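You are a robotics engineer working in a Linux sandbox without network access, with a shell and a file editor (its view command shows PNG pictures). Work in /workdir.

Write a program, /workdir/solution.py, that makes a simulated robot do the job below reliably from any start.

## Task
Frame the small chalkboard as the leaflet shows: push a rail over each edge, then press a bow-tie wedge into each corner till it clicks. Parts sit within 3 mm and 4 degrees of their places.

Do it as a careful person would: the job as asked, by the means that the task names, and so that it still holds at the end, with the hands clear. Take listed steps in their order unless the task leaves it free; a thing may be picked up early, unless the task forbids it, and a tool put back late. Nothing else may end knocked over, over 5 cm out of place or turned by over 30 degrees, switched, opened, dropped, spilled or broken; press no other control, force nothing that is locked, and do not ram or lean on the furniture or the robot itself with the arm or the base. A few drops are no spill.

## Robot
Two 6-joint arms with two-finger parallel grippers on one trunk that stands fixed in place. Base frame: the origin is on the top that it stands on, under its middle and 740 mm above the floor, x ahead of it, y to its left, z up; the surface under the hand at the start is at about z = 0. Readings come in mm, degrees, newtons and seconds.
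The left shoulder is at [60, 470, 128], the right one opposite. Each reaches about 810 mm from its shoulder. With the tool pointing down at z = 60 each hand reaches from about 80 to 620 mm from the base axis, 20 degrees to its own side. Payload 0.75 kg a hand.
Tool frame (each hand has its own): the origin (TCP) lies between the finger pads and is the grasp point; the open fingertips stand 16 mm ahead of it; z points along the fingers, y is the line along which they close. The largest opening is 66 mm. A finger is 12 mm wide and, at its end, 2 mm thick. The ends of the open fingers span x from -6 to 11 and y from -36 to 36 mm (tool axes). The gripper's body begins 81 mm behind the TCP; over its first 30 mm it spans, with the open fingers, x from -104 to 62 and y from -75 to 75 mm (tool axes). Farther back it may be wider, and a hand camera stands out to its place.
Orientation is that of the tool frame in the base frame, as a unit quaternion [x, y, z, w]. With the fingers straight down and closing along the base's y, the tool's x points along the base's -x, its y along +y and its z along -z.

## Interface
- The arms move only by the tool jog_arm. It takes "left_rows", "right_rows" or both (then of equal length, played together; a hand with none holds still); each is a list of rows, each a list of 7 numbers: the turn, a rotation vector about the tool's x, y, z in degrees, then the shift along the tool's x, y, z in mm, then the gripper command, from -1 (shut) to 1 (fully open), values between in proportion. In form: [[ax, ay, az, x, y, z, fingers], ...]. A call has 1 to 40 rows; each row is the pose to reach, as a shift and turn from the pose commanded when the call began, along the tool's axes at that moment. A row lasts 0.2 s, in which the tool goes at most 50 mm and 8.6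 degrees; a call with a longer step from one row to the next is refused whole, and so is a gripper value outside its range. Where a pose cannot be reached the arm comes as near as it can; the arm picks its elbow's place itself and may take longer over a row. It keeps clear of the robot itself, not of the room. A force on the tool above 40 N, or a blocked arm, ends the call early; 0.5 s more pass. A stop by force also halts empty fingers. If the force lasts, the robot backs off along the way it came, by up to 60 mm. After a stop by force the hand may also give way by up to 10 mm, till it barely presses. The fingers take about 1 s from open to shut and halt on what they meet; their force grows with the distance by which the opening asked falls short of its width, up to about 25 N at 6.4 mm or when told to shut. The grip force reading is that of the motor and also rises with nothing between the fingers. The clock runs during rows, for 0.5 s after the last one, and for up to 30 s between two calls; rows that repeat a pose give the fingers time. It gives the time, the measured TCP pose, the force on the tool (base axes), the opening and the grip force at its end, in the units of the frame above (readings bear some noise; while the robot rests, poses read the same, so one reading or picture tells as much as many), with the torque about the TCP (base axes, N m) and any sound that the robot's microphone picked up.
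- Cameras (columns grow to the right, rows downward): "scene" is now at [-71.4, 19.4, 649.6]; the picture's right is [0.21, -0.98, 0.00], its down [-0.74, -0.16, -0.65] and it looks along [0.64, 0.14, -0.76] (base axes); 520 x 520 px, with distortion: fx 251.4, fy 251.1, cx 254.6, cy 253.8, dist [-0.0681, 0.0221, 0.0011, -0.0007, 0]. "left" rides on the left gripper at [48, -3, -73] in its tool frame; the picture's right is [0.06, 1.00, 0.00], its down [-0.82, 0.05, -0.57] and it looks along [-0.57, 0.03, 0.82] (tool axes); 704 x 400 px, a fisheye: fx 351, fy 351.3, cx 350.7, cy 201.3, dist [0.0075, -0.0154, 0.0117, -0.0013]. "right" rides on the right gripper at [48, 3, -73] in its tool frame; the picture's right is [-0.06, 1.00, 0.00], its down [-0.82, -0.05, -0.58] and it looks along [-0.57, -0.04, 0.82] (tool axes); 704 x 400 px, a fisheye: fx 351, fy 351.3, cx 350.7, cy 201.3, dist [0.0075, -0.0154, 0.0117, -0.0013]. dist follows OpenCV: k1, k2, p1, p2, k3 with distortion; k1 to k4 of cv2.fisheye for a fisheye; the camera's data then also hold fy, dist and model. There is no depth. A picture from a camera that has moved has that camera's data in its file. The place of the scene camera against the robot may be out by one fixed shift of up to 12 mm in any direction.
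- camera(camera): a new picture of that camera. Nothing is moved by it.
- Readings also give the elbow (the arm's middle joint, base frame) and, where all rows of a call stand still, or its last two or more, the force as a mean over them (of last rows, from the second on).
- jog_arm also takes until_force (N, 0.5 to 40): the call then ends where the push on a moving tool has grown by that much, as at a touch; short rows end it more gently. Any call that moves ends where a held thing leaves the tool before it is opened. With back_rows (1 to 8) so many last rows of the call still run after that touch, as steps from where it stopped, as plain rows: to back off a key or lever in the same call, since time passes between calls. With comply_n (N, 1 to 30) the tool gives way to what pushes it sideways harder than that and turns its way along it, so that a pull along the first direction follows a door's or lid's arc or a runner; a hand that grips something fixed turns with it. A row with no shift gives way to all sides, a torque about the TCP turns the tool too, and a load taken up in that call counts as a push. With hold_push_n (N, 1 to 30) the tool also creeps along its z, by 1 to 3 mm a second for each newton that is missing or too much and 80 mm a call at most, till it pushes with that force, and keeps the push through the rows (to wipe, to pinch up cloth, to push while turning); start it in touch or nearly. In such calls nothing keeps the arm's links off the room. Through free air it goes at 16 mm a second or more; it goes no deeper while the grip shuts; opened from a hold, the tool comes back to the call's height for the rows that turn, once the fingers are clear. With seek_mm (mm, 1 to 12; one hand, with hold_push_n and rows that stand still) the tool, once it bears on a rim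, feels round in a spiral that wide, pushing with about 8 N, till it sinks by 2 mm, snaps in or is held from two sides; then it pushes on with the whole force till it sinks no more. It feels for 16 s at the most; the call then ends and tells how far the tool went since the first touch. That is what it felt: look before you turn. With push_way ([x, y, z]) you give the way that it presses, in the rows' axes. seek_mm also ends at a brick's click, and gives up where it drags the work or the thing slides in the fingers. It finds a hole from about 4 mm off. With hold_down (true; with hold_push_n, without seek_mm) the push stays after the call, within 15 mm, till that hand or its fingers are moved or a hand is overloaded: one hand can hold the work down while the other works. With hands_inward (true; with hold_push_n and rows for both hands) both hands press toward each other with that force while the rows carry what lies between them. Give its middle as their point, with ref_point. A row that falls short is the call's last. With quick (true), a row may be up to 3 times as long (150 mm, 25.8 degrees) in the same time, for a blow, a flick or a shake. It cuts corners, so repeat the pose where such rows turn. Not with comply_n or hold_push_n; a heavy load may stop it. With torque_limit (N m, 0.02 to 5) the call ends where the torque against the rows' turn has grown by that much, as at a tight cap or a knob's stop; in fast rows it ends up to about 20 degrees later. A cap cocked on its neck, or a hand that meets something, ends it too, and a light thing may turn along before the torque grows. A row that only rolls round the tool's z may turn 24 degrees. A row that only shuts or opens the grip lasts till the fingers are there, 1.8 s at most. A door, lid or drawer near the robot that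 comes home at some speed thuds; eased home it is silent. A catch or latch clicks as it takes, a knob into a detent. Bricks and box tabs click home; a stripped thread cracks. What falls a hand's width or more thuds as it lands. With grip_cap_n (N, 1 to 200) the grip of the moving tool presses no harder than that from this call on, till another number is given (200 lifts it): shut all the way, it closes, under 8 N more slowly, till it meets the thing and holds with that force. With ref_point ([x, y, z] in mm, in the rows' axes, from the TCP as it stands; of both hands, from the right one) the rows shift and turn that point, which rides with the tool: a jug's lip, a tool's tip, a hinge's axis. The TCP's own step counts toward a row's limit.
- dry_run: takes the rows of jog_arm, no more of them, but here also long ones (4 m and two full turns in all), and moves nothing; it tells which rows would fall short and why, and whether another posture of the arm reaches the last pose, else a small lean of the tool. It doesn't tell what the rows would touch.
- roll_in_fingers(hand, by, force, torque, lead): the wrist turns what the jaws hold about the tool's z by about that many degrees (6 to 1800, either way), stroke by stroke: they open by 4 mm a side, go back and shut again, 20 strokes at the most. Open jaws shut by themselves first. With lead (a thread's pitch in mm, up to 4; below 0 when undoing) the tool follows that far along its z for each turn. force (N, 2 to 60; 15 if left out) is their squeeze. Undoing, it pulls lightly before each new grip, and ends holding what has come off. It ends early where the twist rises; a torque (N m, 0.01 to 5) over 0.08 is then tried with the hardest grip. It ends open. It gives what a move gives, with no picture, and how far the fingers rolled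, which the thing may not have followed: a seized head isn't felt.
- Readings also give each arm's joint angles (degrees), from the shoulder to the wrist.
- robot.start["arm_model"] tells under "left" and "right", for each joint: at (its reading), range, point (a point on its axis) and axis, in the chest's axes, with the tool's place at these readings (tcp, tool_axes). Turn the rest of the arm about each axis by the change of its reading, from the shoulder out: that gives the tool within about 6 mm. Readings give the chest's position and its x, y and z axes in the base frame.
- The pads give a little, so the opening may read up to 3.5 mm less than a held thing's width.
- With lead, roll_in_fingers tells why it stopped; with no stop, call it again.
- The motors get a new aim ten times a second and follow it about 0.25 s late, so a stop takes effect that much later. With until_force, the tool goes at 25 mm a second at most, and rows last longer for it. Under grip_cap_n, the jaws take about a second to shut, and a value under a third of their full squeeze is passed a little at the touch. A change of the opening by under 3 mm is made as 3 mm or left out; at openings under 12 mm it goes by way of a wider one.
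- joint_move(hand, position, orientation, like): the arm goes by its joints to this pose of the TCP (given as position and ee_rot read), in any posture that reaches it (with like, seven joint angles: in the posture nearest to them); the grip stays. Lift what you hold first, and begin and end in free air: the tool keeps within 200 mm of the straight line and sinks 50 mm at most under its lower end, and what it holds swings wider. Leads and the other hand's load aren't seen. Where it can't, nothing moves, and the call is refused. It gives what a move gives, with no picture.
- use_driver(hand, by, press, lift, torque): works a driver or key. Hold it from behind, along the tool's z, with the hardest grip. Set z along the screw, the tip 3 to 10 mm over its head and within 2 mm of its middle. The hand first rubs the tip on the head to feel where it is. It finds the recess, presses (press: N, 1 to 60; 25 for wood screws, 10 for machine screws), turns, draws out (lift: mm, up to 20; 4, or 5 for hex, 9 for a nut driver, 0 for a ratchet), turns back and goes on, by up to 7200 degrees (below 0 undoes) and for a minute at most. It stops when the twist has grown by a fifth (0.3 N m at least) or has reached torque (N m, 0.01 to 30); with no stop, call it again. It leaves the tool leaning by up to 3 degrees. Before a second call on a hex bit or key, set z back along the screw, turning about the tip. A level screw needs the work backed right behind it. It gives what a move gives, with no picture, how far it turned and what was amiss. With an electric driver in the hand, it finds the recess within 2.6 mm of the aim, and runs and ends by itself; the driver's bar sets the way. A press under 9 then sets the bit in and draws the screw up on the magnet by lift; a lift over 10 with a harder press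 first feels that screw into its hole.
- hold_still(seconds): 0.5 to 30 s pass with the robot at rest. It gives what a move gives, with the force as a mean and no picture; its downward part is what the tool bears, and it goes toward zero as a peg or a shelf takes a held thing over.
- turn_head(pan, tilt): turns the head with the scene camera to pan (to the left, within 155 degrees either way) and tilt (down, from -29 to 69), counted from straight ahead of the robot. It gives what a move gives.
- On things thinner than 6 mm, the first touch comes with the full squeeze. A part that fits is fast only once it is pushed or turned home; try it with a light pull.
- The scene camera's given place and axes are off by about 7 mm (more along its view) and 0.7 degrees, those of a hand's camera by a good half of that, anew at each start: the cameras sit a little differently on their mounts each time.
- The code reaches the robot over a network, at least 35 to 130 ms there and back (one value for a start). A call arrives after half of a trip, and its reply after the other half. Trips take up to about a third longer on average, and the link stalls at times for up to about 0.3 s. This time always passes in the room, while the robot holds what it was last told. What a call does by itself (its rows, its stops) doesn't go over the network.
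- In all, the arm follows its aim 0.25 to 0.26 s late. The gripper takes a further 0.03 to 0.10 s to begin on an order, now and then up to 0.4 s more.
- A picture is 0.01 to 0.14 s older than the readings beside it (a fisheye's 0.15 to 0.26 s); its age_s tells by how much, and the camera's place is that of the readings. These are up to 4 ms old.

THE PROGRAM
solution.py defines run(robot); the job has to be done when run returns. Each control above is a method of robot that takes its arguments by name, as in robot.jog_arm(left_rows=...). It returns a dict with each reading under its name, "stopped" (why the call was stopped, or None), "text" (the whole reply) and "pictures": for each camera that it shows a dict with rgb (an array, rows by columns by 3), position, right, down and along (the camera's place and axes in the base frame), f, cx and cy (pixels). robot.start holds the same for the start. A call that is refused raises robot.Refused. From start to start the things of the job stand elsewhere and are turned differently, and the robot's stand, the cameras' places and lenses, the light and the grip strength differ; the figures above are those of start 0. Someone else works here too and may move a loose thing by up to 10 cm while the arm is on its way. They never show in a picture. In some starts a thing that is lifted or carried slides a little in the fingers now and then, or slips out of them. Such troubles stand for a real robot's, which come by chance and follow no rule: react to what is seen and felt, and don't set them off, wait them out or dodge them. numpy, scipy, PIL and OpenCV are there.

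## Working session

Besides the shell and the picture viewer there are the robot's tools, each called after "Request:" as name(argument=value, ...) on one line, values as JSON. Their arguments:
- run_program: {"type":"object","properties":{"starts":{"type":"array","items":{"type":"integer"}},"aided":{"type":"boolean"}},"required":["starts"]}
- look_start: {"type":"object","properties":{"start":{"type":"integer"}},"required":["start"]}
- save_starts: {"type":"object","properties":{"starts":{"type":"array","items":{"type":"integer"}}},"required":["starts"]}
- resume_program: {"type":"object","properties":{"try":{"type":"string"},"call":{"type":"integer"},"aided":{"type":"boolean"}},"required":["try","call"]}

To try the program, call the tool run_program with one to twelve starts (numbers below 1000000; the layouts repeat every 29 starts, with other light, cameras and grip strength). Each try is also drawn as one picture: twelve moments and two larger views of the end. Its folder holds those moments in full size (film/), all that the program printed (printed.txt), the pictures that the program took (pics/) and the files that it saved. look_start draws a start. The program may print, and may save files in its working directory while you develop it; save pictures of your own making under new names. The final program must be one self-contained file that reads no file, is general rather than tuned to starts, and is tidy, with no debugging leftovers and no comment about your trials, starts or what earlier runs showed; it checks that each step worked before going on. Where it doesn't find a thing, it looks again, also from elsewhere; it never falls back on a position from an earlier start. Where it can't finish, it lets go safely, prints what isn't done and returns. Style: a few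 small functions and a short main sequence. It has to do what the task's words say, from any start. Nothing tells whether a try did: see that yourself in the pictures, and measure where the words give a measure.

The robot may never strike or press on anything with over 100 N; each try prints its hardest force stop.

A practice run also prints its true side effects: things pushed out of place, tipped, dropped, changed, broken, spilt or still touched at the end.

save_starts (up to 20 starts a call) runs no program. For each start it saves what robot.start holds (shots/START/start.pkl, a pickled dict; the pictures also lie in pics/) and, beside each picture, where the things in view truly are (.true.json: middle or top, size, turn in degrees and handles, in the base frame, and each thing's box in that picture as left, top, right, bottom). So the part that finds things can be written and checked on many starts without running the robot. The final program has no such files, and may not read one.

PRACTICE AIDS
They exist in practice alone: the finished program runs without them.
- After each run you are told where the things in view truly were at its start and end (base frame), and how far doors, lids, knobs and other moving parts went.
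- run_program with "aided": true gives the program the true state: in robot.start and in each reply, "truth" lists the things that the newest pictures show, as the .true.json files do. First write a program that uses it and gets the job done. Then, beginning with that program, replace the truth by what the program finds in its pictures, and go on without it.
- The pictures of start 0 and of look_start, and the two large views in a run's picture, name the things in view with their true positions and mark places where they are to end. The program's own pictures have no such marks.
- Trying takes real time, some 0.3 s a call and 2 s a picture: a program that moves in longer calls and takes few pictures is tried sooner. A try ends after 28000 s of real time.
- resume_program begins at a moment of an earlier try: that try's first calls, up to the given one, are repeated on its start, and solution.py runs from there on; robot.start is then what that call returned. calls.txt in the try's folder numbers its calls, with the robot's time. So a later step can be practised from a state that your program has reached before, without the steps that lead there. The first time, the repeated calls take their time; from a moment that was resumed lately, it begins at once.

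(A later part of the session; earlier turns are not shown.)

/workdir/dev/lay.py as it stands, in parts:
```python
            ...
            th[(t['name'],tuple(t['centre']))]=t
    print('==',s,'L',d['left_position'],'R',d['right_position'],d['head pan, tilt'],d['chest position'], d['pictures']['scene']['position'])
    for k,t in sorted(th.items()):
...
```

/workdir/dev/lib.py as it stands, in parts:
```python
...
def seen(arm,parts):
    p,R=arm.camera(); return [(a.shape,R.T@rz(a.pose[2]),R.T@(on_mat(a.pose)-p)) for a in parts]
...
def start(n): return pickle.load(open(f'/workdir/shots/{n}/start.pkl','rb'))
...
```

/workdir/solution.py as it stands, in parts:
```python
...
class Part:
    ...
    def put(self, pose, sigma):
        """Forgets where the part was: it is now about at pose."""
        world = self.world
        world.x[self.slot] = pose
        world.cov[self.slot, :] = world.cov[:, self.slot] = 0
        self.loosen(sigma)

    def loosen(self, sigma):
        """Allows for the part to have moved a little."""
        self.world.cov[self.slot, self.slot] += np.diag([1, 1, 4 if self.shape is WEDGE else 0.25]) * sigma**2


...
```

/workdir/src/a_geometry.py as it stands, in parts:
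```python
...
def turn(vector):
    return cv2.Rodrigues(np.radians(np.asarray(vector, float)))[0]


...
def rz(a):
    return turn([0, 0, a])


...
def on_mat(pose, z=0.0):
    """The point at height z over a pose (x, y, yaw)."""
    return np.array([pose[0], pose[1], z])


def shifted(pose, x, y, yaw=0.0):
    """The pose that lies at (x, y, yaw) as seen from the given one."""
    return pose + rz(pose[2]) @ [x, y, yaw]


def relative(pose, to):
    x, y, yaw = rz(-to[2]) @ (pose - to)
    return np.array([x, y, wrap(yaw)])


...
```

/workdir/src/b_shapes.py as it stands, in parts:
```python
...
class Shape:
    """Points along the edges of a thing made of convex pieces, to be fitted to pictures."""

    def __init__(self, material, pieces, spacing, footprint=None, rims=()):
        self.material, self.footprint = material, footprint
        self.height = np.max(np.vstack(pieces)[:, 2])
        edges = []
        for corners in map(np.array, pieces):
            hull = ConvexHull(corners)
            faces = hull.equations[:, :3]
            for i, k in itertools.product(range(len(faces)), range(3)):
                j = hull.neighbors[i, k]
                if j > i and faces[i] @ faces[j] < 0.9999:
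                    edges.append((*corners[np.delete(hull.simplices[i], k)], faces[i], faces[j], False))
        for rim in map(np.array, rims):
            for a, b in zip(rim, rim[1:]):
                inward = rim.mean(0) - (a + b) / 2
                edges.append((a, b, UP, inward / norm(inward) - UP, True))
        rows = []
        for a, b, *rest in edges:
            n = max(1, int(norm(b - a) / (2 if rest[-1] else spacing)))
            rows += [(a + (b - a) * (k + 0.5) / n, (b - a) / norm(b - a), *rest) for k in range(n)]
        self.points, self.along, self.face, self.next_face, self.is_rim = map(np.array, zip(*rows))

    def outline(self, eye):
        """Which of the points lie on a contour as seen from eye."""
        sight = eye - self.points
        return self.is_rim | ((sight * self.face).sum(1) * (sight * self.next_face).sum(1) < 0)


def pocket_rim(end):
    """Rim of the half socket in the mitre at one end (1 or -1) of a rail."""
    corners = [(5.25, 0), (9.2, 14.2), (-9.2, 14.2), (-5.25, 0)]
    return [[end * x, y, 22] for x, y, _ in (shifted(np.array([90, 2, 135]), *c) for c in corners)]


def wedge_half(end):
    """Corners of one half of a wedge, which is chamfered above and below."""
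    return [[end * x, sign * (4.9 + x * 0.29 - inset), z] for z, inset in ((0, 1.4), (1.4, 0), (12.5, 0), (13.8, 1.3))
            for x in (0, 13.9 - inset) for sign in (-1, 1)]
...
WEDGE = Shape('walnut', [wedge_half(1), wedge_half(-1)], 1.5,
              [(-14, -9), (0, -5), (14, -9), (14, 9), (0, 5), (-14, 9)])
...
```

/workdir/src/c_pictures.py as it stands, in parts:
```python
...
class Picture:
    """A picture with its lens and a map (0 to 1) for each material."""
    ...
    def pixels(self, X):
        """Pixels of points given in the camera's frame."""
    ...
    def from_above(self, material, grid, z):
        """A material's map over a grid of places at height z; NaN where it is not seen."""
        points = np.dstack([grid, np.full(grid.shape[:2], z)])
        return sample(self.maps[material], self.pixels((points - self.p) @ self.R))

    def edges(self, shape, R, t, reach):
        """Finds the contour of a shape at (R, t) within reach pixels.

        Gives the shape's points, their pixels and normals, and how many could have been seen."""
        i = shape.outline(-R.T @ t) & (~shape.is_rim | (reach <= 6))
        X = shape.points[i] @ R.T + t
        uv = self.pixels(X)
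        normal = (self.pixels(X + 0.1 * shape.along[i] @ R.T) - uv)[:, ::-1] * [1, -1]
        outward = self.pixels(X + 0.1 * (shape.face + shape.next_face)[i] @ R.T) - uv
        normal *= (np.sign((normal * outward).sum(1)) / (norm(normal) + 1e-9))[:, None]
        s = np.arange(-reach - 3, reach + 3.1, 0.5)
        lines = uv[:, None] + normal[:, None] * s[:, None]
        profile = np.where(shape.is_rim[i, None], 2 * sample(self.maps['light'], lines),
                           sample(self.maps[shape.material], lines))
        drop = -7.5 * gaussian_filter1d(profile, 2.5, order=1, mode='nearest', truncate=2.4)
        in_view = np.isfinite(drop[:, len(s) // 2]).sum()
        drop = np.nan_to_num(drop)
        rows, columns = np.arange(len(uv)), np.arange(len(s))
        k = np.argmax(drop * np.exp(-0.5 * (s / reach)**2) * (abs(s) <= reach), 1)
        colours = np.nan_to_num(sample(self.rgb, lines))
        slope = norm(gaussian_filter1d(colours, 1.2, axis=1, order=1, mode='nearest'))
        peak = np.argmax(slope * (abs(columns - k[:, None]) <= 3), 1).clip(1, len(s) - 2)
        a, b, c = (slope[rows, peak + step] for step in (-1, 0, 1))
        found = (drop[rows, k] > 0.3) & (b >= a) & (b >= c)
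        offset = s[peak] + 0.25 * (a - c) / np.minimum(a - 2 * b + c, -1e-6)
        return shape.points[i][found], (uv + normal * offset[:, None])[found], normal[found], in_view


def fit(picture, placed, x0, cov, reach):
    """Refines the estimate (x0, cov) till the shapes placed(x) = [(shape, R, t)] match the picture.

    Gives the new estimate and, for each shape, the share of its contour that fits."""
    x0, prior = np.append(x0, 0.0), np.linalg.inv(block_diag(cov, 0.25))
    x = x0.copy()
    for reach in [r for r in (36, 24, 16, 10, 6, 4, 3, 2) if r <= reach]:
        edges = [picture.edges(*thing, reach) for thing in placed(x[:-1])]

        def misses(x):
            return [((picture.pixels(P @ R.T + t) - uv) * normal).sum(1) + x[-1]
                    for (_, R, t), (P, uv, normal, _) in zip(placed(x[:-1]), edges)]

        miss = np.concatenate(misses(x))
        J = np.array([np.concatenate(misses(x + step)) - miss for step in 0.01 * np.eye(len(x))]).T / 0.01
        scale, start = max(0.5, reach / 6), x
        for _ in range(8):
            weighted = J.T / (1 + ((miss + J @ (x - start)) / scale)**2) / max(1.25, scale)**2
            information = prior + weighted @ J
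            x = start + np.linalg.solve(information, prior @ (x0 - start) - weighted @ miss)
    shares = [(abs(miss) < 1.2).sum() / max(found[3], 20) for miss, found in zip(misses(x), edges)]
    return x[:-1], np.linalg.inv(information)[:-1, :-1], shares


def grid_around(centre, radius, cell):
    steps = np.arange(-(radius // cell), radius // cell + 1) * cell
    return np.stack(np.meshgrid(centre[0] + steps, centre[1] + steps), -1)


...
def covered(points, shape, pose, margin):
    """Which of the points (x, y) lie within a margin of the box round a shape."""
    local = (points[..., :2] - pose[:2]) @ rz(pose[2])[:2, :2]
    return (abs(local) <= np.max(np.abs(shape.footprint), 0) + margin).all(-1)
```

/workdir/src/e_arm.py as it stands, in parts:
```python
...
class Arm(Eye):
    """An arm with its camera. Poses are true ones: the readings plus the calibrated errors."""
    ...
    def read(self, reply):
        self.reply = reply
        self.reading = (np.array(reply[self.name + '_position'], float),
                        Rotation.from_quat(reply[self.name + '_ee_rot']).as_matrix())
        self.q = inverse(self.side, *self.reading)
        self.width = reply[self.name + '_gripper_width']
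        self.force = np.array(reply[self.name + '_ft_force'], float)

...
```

View /workdir/dev/m1.png

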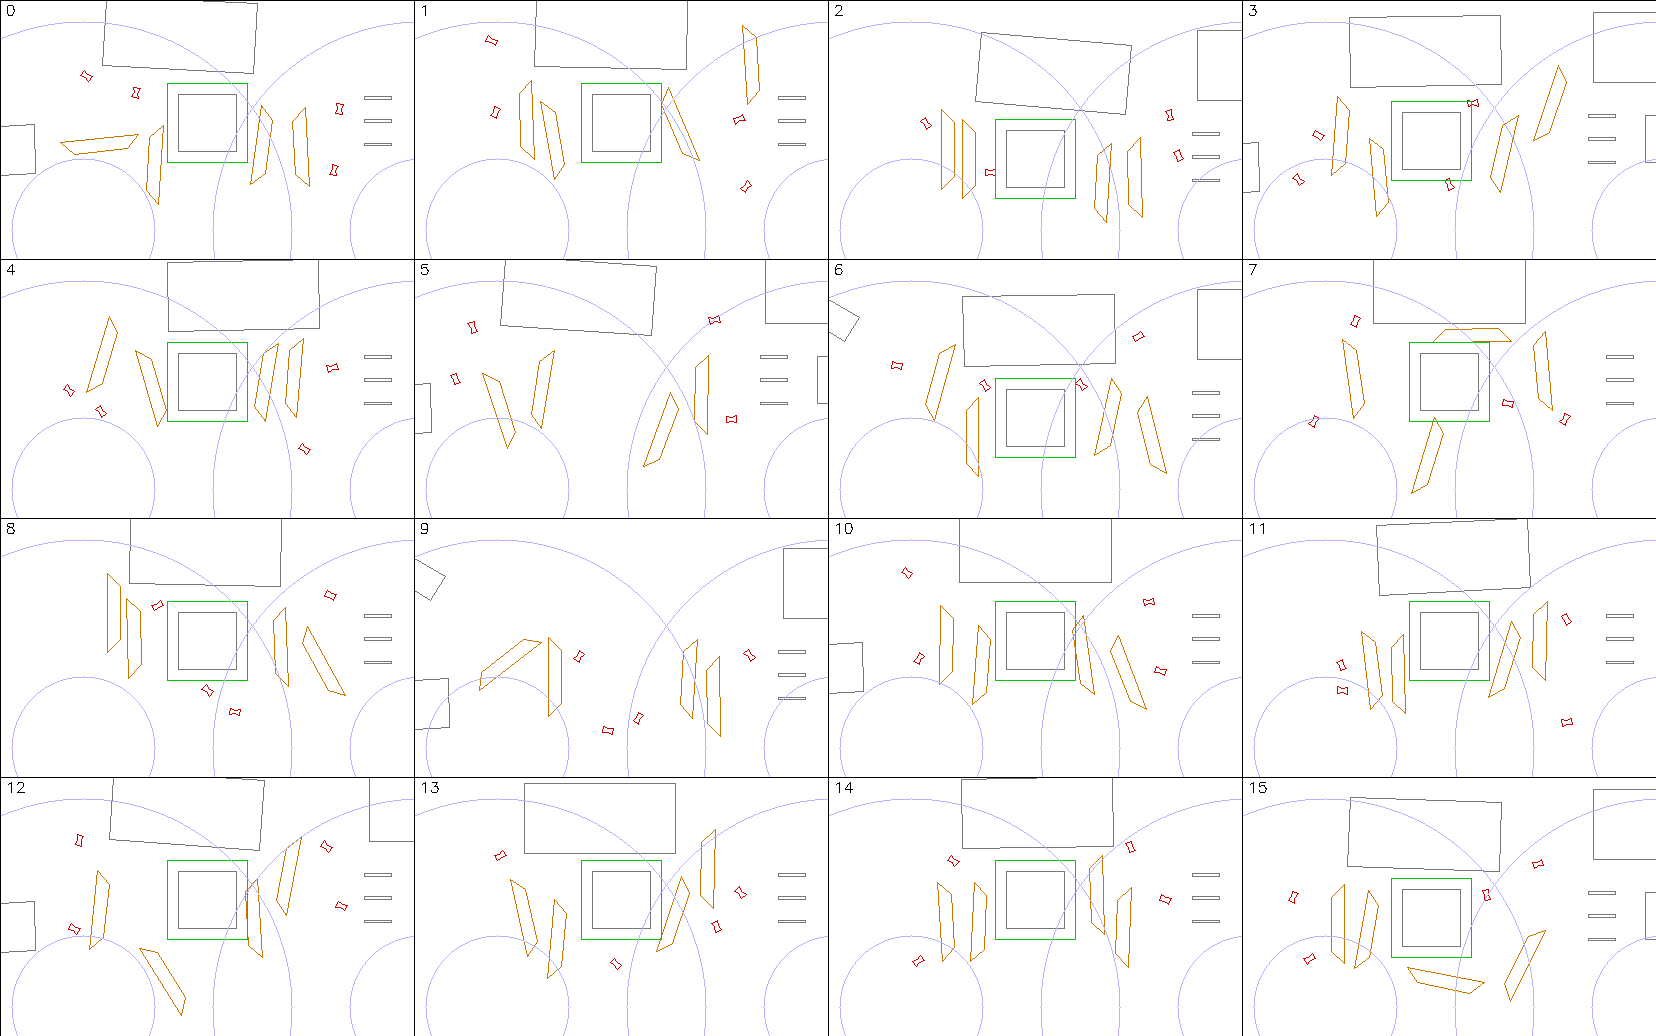

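View /workdir/dev/m2.png

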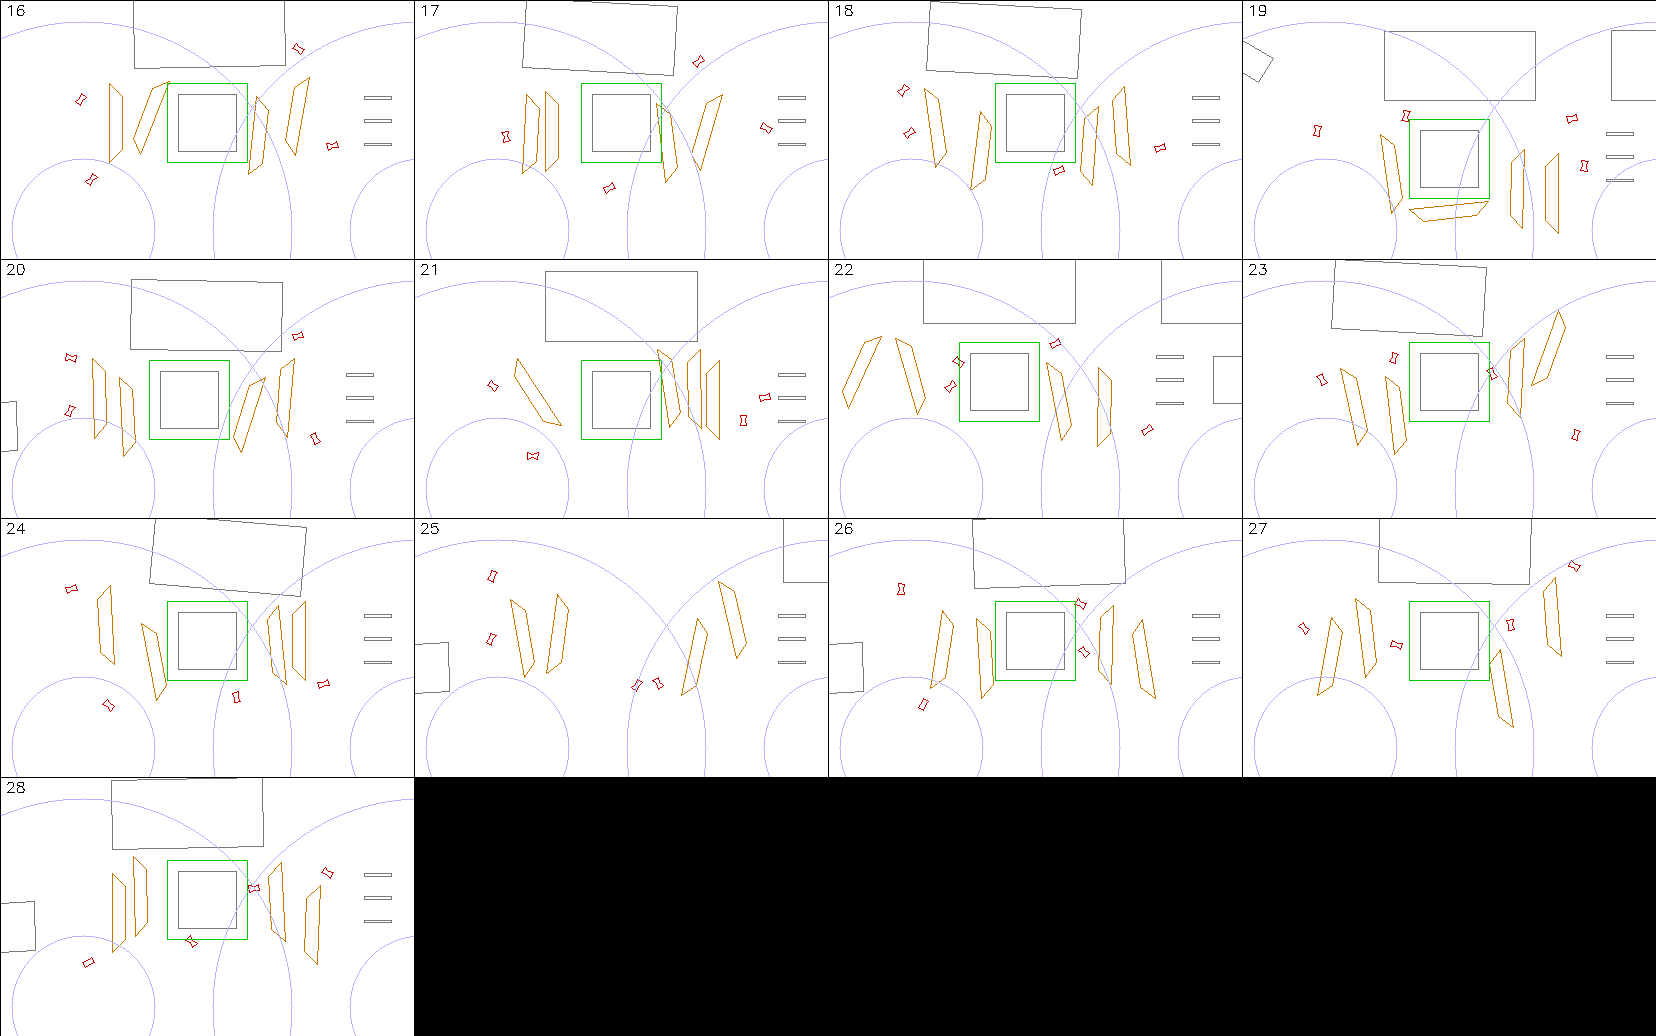

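```bash
cd /workdir && python -c "
import cv2
for n in ['l3','l5','l9']: print(n,cv2.imread(f'dev/{n}.png').shape)"; ls runs/003_start2/pics runs/004_start2/pics | head -60; cat dev/e1.py dev/e2.py dev/e5.py
```

```text
l3 (1200, 1320, 3)
l5 (1200, 1320, 3)
l9 (1200, 1320, 3)
runs/003_start2/pics:
000_left.json
000_left.png
000_right.json
000_right.png
000_scene.json
000_scene.png

runs/004_start2/pics:
000_left.json
000_left.png
000_right.json
000_right.png
000_scene.json
000_scene.png
002_left.json
002_left.png
004_left.json
004_left.png
006_left.json
006_left.png
009_left.json
009_left.png
011_left.json
011_left.png
013_left.json
013_left.png
016_left.json
016_left.png
018_left.json
018_left.png
020_left.json
020_left.png
023_left.json
023_left.png
025_left.json
025_left.png
028_left.json
028_left.png
030_left.json
030_left.png
032_left.json
032_left.png
def run(robot):
    L=Arm(robot,'left'); R=Arm(robot,'right')
    print(robot.start.keys())
    r=L.go([260,200,250],ry(-25)@DOWN,show=True); print(r.keys())
    r=L.pic(); print(r.keys(), r['text'])
    L.go([300,130,200],ry(-30)@DOWN); L.pic()
    L.go([300,20,200],ry(-30)@DOWN); L.pic()
    L.go([260,125,160],DOWN); L.pic()
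    L.go([222,251,120],DOWN); L.pic()
    L.go([222,251,50],DOWN); L.pic()
    L.go([222,251,28],rz(90)@DOWN); L.pic()
    L.go([200,300,50],rz(90)@DOWN); L.pic()
    L.go([260,280,50],rz(90)@DOWN); L.pic()
    L.go([260,240,50],rz(-90)@DOWN); L.pic()
    L.go([170,310,45],rz(0)@DOWN); L.pic()
    L.go([160,125,50],ry(-25)@DOWN); L.pic()
    L.go([160,125,30],ry(-45)@DOWN); L.pic()
    L.go([200,125,150],DOWN); L.pic()
    dump()
def jm(A,p,R):
    r=A.robot.joint_move(hand=A.name,position=[float(v) for v in p],orientation=[float(v) for v in Rot.from_matrix(R).as_quat()])
    A.read(r); A.cp=np.array(p,float); A.cR=R.copy()
    print('jm',A.name,p,(A.p-p).round(1),rv(A.R@R.T).round(1),r['time_s'])
    MOV.append((A.name,'jm',A.cp,A.cR,r))
MOV=[]
def go(A,p,R,tag='go',**kw):
    r=A.go(p,R,**kw); MOV.append((A.name,tag,A.cp,A.cR,r))
def run(robot):
    rng=np.random.default_rng(0)
    L=Arm(robot,'left'); R=Arm(robot,'right')
    jm(R,[330,-300,250],DOWN)
    B=np.array([360,125,10.])
    for A,park,y0 in ((L,[300,420,250],-55),(R,[330,-300,250],62)):
        jm(A,[300,125,200],DOWN)
        go(A,None,None,hold=2); A.pic()
        for yaw in ([0,0,0,0,45,45,90,90,45,0,-45,-45,-90,-90,-90,-135,-135,-180,-180,-135,-90,-45,0,0] if A is L else [0,0,0,0,-45,-45,-90,-90,-45,0,45,45,90,90,90,135,135,180,180,135,90,45,0,0]):
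            yaw=yaw+rng.uniform(-10,10)*(abs(yaw)<170)-np.sign(yaw)*5
            h=rng.uniform(110,190)
            Rr=rz(yaw)@ry(rng.uniform(-5,15))@rx(rng.uniform(-8,8))@DOWN
            ax=Rr@np.array([-0.42,0,0.9]); cam=B-ax*(h+73)/abs(ax[2])+[*rng.uniform(-15,15,2),0]
            p=cam-Rr@np.array([48,0,-73.])
            p[0]=min(p[0],400)
            go(A,p,Rr,hold=2); A.pic()
        go(A,[300,125,120],DOWN,hold=2); A.pic()
        for ax in range(3):
            for d in [2,4,6,8,10,12,14,16,14,12,10,8,6,4,2,0,-2,-4,-6,-8]:
                p=np.array([300,125,120.]); p[ax]+=d*(1.5 if ax==2 else 1)
                go(A,p,DOWN,tag='step%d'%ax,hold=1)
                if d in (16,-8): A.pic()
        go(A,park,DOWN)
    dump(); pickle.dump((MOV,robot.start),open('mov.pkl','wb'))
def main(robot):
    L=Hand(robot,'left',[-1.5,-0.85,0.95,4.1,-0.5,-1.6]); R=Hand(robot,'right',[0]*6)
    R.jm([300,-300,250],DOWN); L.jm([245,272,150],DOWN)
    Rr=rz(-3)@DOWN
    L.settle([245,272,60],Rr); L.pic('a')
    L.settle([245,272,23],Rr,step=6); L.pic('b')
    L.fingers(-1); print('w',L.w); L.pic('c')
    L.glide([245,272,90],Rr); L.pic('d')
    Rr=rz(-90)@DOWN
    L.glide([250,125,90],Rr); L.settle([250,125,40],Rr); L.pic('e')
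    L.settle([250,125,23],Rr,step=4); L.pic('f')
    L.fingers(0.5); L.glide([250,125,80],Rr); L.pic('g'); truth(robot)
    L.fingers(-1); Rr=rz(0)@DOWN
    L.glide([205,125,80],Rr); L.settle([205,125,26],Rr,step=8); L.pic('h')
    for x in range(215,275,5):
        r=L.glide([x,125,26],Rr,step=2,learn=False); print(x,L.p.round(1),L.f,r['stopped'],snd(r))
        if x in(230,245,260): L.pic('i')
        if r['stopped']: break
    L.glide([200,125,40],Rr,learn=False); L.glide([220,125,140],Rr); L.pic('j'); truth(robot)
```

View /workdir/dev/l5.png

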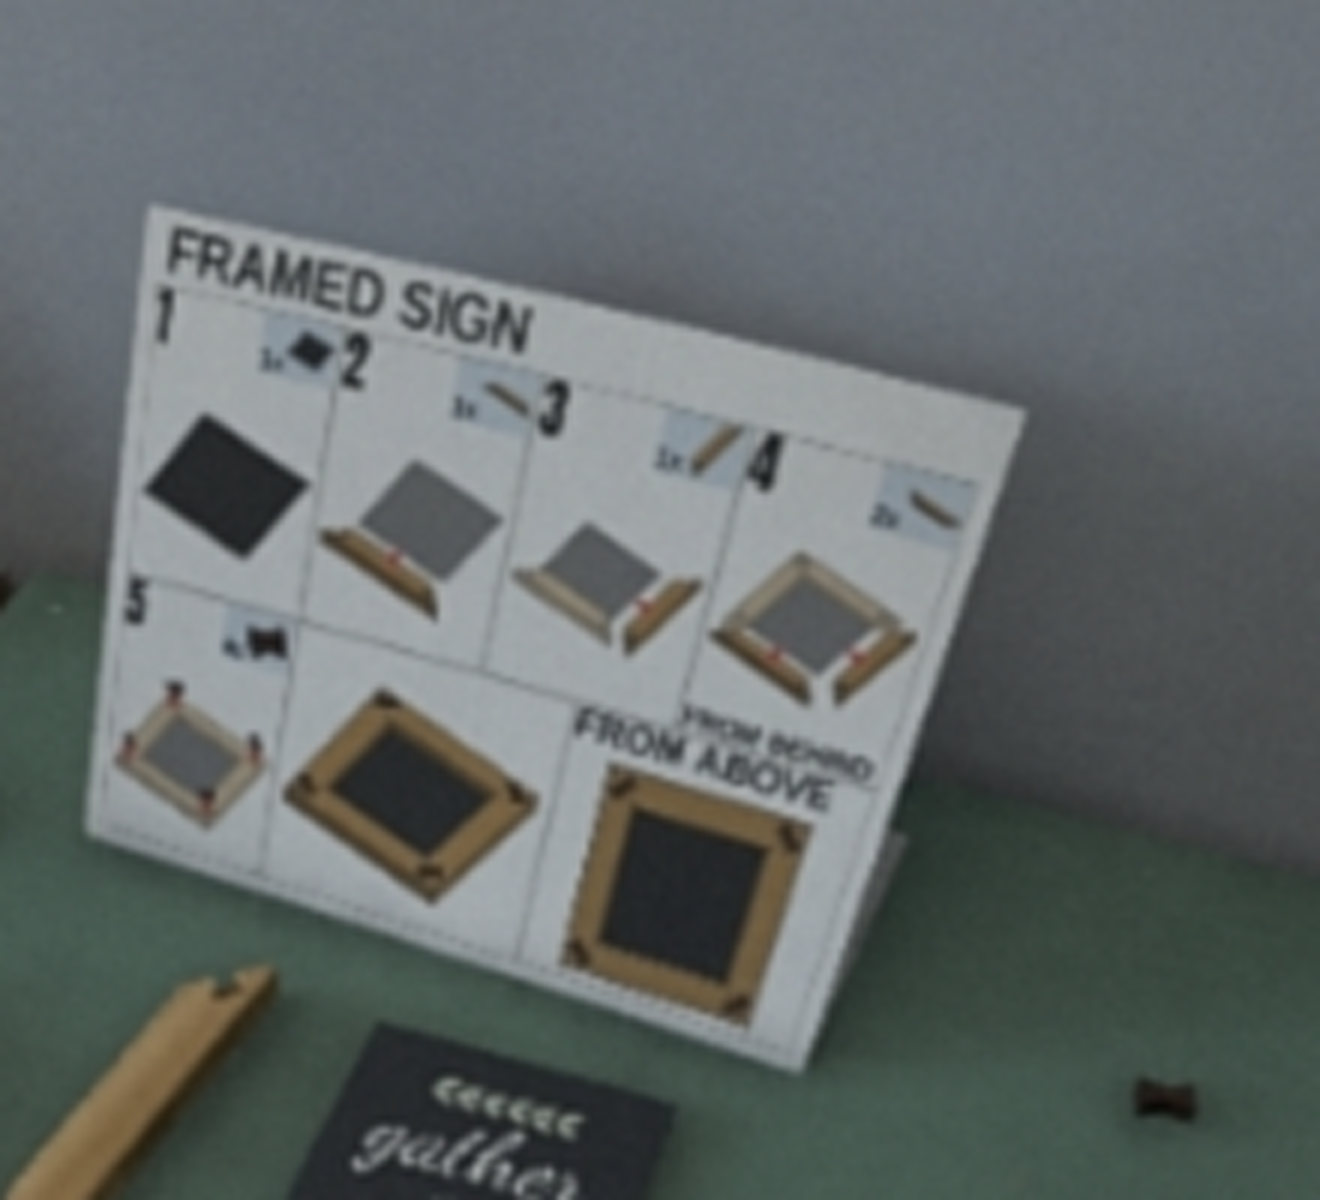

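```bash
cd /workdir && python - <<'EOF'
import re
def sub(f,a,b):
    s=open(f).read(); assert s.count(a)==1,(f,a,s.count(a)); open(f,'w').write(s.replace(a,b))
sub('src/b_shapes.py',"""        self.height = np.max(np.vstack(pieces)[:, 2])
""","""        self.hull = np.unique(ConvexHull(np.vstack(pieces)).equations.round(4), axis=0)
""")
sub('src/b_shapes.py',"""(sight * self.next_face).sum(1) < 0)
""","""(sight * self.next_face).sum(1) < 0)

    def distance(self, points):
        \"\"\"About how far points in the shape's frame are outside it.\"\"\"
        return (points @ self.hull[:, :3].T + self.hull[:, 3]).max(-1)

    def hides(self, points, eye):
        \"\"\"Which of the points are behind the shape or right beside it, as seen from eye.\"\"\"
        rate = (eye - points) @ self.hull[:, :3].T + 1e-9
        crossing = (1.5 - points @ self.hull[:, :3].T - self.hull[:, 3]) / rate
        return np.where(rate < 0, crossing, 0).max(1).clip(0) < np.where(rate > 0, crossing, 1).min(1)
""")
sub('src/c_pictures.py','''    def edges(self, shape, R, t, reach):
        """Finds the contour of a shape at (R, t) within reach pixels.

        Gives the shape's points, their pixels and normals, and how many could have been seen."""
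        i = shape.outline(-R.T @ t) & (~shape.is_rim | (reach <= 6))
''','''    def edges(self, shape, R, t, others, reach):
        """Finds the contour of a shape at (R, t), among others, within reach pixels.

        Gives the shape's points, their pixels and normals, and how many could have been seen."""
        i = shape.outline(-R.T @ t) & (~shape.is_rim | (reach <= 6))
        for other, M, origin in others:
            i &= ~other.hides((shape.points @ R.T + t - origin) @ M, -origin @ M)
        if not i.any():
            return np.zeros((0, 3)), np.zeros((0, 2)), np.zeros((0, 2)), 0
''')
sub('src/c_pictures.py','''def fit(picture, placed, x0, cov, reach):
    """Refines the estimate (x0, cov) till the shapes placed(x) = [(shape, R, t)] match the picture.

    Gives the new estimate and, for each shape, the share of its contour that fits."""''','''def fit(picture, placed, x0, cov, reach, count=1):
    """Refines the estimate (x0, cov) till the first count of the things placed(x) match the picture.

    A thing is (shape, R, t). Gives the new estimate and, for each, the share of its contour that fits."""''')
sub('src/c_pictures.py','''        edges = [picture.edges(*thing, reach) for thing in placed(x[:-1])]
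''','''        things = placed(x[:-1])
        edges = [picture.edges(*things[k], things[:k] + things[k + 1:], reach) for k in range(count)]
''')
EOF
cat > src/d_world.py <<'EOF'
# ---------------------------------------------------------------- what is known

class World:
    """One joint estimate of the robot's errors and of the parts' poses, and what else stands about."""

    def __init__(self, robot):
        self.robot, self.x, self.cov = robot, np.zeros(0), np.zeros((0, 0))
        self.left, self.right, self.head = Arm(self, 'left'), Arm(self, 'right'), Head(self)
        self.board, self.parts, self.rails, self.wedges = None, [], {}, {}
        self.room = None

    def add(self, sigmas):
        self.x = np.append(self.x, np.zeros(len(sigmas)))
        self.cov = block_diag(self.cov, np.diag(np.square(sigmas)))
        return slice(len(self.x) - len(sigmas), len(self.x))

    def frame(self):
        return [self.board, *self.rails.values()]

    def loose(self, shape=None):
        placed = self.frame() + list(self.wedges.values())
        return [part for part in self.parts if part not in placed and shape in (None, part.shape)]

    def others(self, part):
        return [other for other in self.parts if other is not part]

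    def home(self, edge, out=0.0):
        """The pose of the rail of an edge, or that many mm short of it."""
        return shifted(shifted(self.board.pose, 0, 0, edge), 0, -92 - out)

    def pockets(self, corner):
        """The wedge's pose in the corner after an edge, by each of the two rails that meet there."""
        return (shifted(self.rails[corner].pose, 90, 2, 45),
                shifted(self.rails[(corner + 90) % 360].pose, -90, 2, -45))

    def socket(self, corner):
        one, other = self.pockets(corner)
        return shifted(one, *relative(other, one) / 2)


class Part:
    """A thing that lies flat at height z, with its pose (x, y, yaw) kept in the world's estimate."""

    def __init__(self, world, shape, pose):
        self.world, self.shape, self.slot, self.z = world, shape, world.add(np.zeros(3)), 0.0
        self.put(pose, 6)

    @property
    def pose(self):
        return self.world.x[self.slot].copy()

    def put(self, pose, sigma):
        """Forgets where the part was: it is now about at pose."""
        world = self.world
        world.x[self.slot] = pose
        world.cov[self.slot, :] = world.cov[:, self.slot] = 0
        self.loosen(sigma)
        if self not in world.parts:
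            world.parts.append(self)

    def loosen(self, sigma):
        """Allows for the part to have moved a little."""
        self.world.cov[self.slot, self.slot] += np.diag([1, 1, 9 if self.shape is WEDGE else 0.5]) * sigma**2

    def points(self, pose=None):
        pose = self.pose if pose is None else pose
        return self.shape.points @ rz(pose[2]).T + on_mat(pose, self.z)

    def distance(self, points):
        return self.shape.distance((points - on_mat(self.pose, self.z)) @ rz(self.pose[2]))


class Room:
    """The free space round all that is neither mat nor part, from one picture of the head camera."""
    CELL, LEVEL = 5.0, 10.0

    def __init__(self, picture, parts):
        self.grid = grid_around((340, 130), 700, self.CELL)
        levels = np.arange(0, 300, self.LEVEL)
        standing = np.ones(self.grid.shape[:2], bool)
        for part in parts:
            standing &= ~covered(self.grid, part.shape, part.pose, 12)
        height = np.zeros(standing.shape)
        for z in levels:
            standing &= picture.from_above('mat', self.grid, z) < 0.2
            height += self.LEVEL * standing
        height[height < 25] = 0
        # The tall things are leaflets, which lean back from their foot.
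        behind_foot = np.zeros(height.shape)
        for k in range(1, height.shape[1]):
            behind_foot[:, k] = (behind_foot[:, k - 1] + self.CELL) * (height[:, k] > 0)
        height = np.where(height > 200, np.minimum(height, 2 * behind_foot), height)
        self.free = self.CELL * np.array([distance_transform_edt(height <= z) - distance_transform_edt(height > z)
                                          for z in levels - self.LEVEL * (levels > 0)], np.float32)

    def clearance(self, points):
        """Level distance from each point to the nearest obstacle of its height."""
        cells = (points - on_mat(self.grid[0, 0])) / [self.CELL, self.CELL, self.LEVEL]
        return map_coordinates(self.free, np.moveaxis(cells, -1, 0)[[2, 1, 0]], order=1, mode='nearest')


class Eye:
    """A camera whose errors are part of the world's estimate."""
    load = None

    def measure(self, picture, parts, reach):
        """Fits parts to a picture; tells whether the first of them is really there."""
        world, n = self.world, len(self.world.x)
        parts = list(dict.fromkeys(parts))
        everything = list(dict.fromkeys(parts + world.parts))
        in_hand = [self.load.seen()] if self.load else []

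        def placed(x):
            p, R = self.camera(x)
            p, R = p + x[n:n + 3], turn(x[n + 3:]) @ R
            return [(part.shape, R.T @ rz(x[part.slot][2]), R.T @ (on_mat(x[part.slot], part.z) - p))
                    for part in everything] + in_hand

        jitter = np.diag(np.square([0.3] * 3 + [0.1] * 3))
        x, cov, shares = fit(picture, placed, np.append(world.x, np.zeros(6)), block_diag(world.cov, jitter),
                             reach, len(parts))
        if shares[0] > 0.35:
            world.x, world.cov = x[:n], cov[:n, :n]
        return shares[0] > 0.35


class Head(Eye):
    def __init__(self, world):
        self.world, self.slot = world, world.add([9.0] * 3 + [0.7] * 3)
        self.pan = world.robot.start['head pan, tilt'][0]

    def picture(self, pan=0, tilt=55):
        self.world.robot.turn_head(pan=self.pan + pan, tilt=tilt)
        picture = Picture(self.world.robot.camera(camera='scene')['pictures']['scene'])
        self.stated = picture.p, picture.R
        picture.p, picture.R = self.camera()
        return picture

    def camera(self, x=None):
        errors = (self.world.x if x is None else x)[self.slot]
        return self.stated[0] + errors[:3], self.stated[1] @ turn(errors[3:])


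EOF
cat runs/010_start0/printed.txt | head -40; cat runs/010_start0/calls.txt | head -20
```

```text
[366. 122.   0.]
True [np.float64(0.6379310344827587)] [-1.57  0.32 -5.13 -0.02 -0.01 -0.14]
True [np.float64(0.6206896551724138)] [-1.17 -3.2  10.53  0.11 -0.21  0.28]
True [1.02] [-0.46  0.01 -0.32  3.57 -0.15 -1.35  6.15  2.28 -1.37  0.48 -5.13  0.07 -0.11 -0.15] [365.45 121.79   0.86]
True [1.] [-1.01 -0.14 -0.08  3.83 -0.09 -2.37  4.78  1.17 -0.98  0.34 -5.16 -0.01 -0.34 -0.18] [365.57 121.89   0.27]
True [1.03] [-1.17 -0.2  -0.    4.09 -0.12 -2.65  4.91  1.24 -1.15  0.17 -5.18 -0.11 -0.25 -0.17] [365.56 121.89   0.21]
True [0.91] [-1.26 -0.08 -0.19  4.15  0.04 -2.83  4.8   1.2  -1.12  0.09 -5.23 -0.14 -0.28 -0.17] [365.57 121.89   0.12]
True [0.86] [-1.27 -0.25  0.08  4.11 -0.07 -2.89  5.    0.51 -1.1   0.12 -5.29 -0.13 -0.28 -0.17] [365.55 121.95   0.07]
True [0.98] [-1.27 -0.3   0.16  4.09 -0.11 -2.9   5.22  0.48 -1.09  0.12 -5.3  -0.17 -0.3  -0.17] [365.53 121.96   0.04]
True [1.02] [-1.26 -0.22  0.07  4.07 -0.07 -2.88  4.99  0.59 -1.09  0.08 -5.33 -0.19 -0.29 -0.17] [365.55 121.95   0.04]
True [0.69] [448.83 322.32 169.54]
True [0.7] [448.82 322.26 169.46]
False [0.48] [448.82 322.26 169.46]
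False [0.46] [448.82 322.26 169.46]
False [0.43] [448.82 322.26 169.46]
False [0.38] [448.82 322.26 169.46]
False [0.26] [448.82 322.26 169.46]
True [0.72] [250.38 269.95 357.3 ]
True [0.72] [250.28 269.64 357.26]
True [0.62] [250.16 269.73 357.26]
True [0.53] [250.27 269.64 357.19]
True [0.77] [250.22 269.5  357.23]
True [0.84] [250.22 269.59 357.17]
True
True [1.] [-0.44 -0.93  0.51  2.62 -4.06  1.5  -2.8  -9.05 -1.31 -3.37 10.54 -0.   -0.13  0.3 ] [365.41 122.78  -0.02]
True
True [1.01] [ 0.39 -0.57  1.21  1.07 -5.32  3.1  -2.54 -5.74 -1.19 -3.38 10.4  -0.05 -0.19  0.3 ] [365.34 122.67  -0.05]
True
True [0.97] [-0.23 -0.65  1.36  1.37 -5.47  2.29 -6.07 -5.13 -1.54 -3.62 10.39 -0.21  0.06  0.34] [365.85 122.71   0.15]
1 5.9 s jog_arm
2 8.2 s jog_arm
3 9.4 s turn_head
4 9.5 s camera
5 10.0 s camera
6 10.2 s camera
7 14.3 s jog_arm
8 14.4 s camera
9 18.1 s jog_arm
10 18.3 s camera
11 22.0 s jog_arm
12 22.1 s camera
13 26.3 s jog_arm
14 26.4 s camera
15 32.6 s jog_arm
16 32.7 s camera
17 38.8 s jog_arm
18 39.0 s camera
19 42.9 s jog_arm
20 43.0 s camera
```

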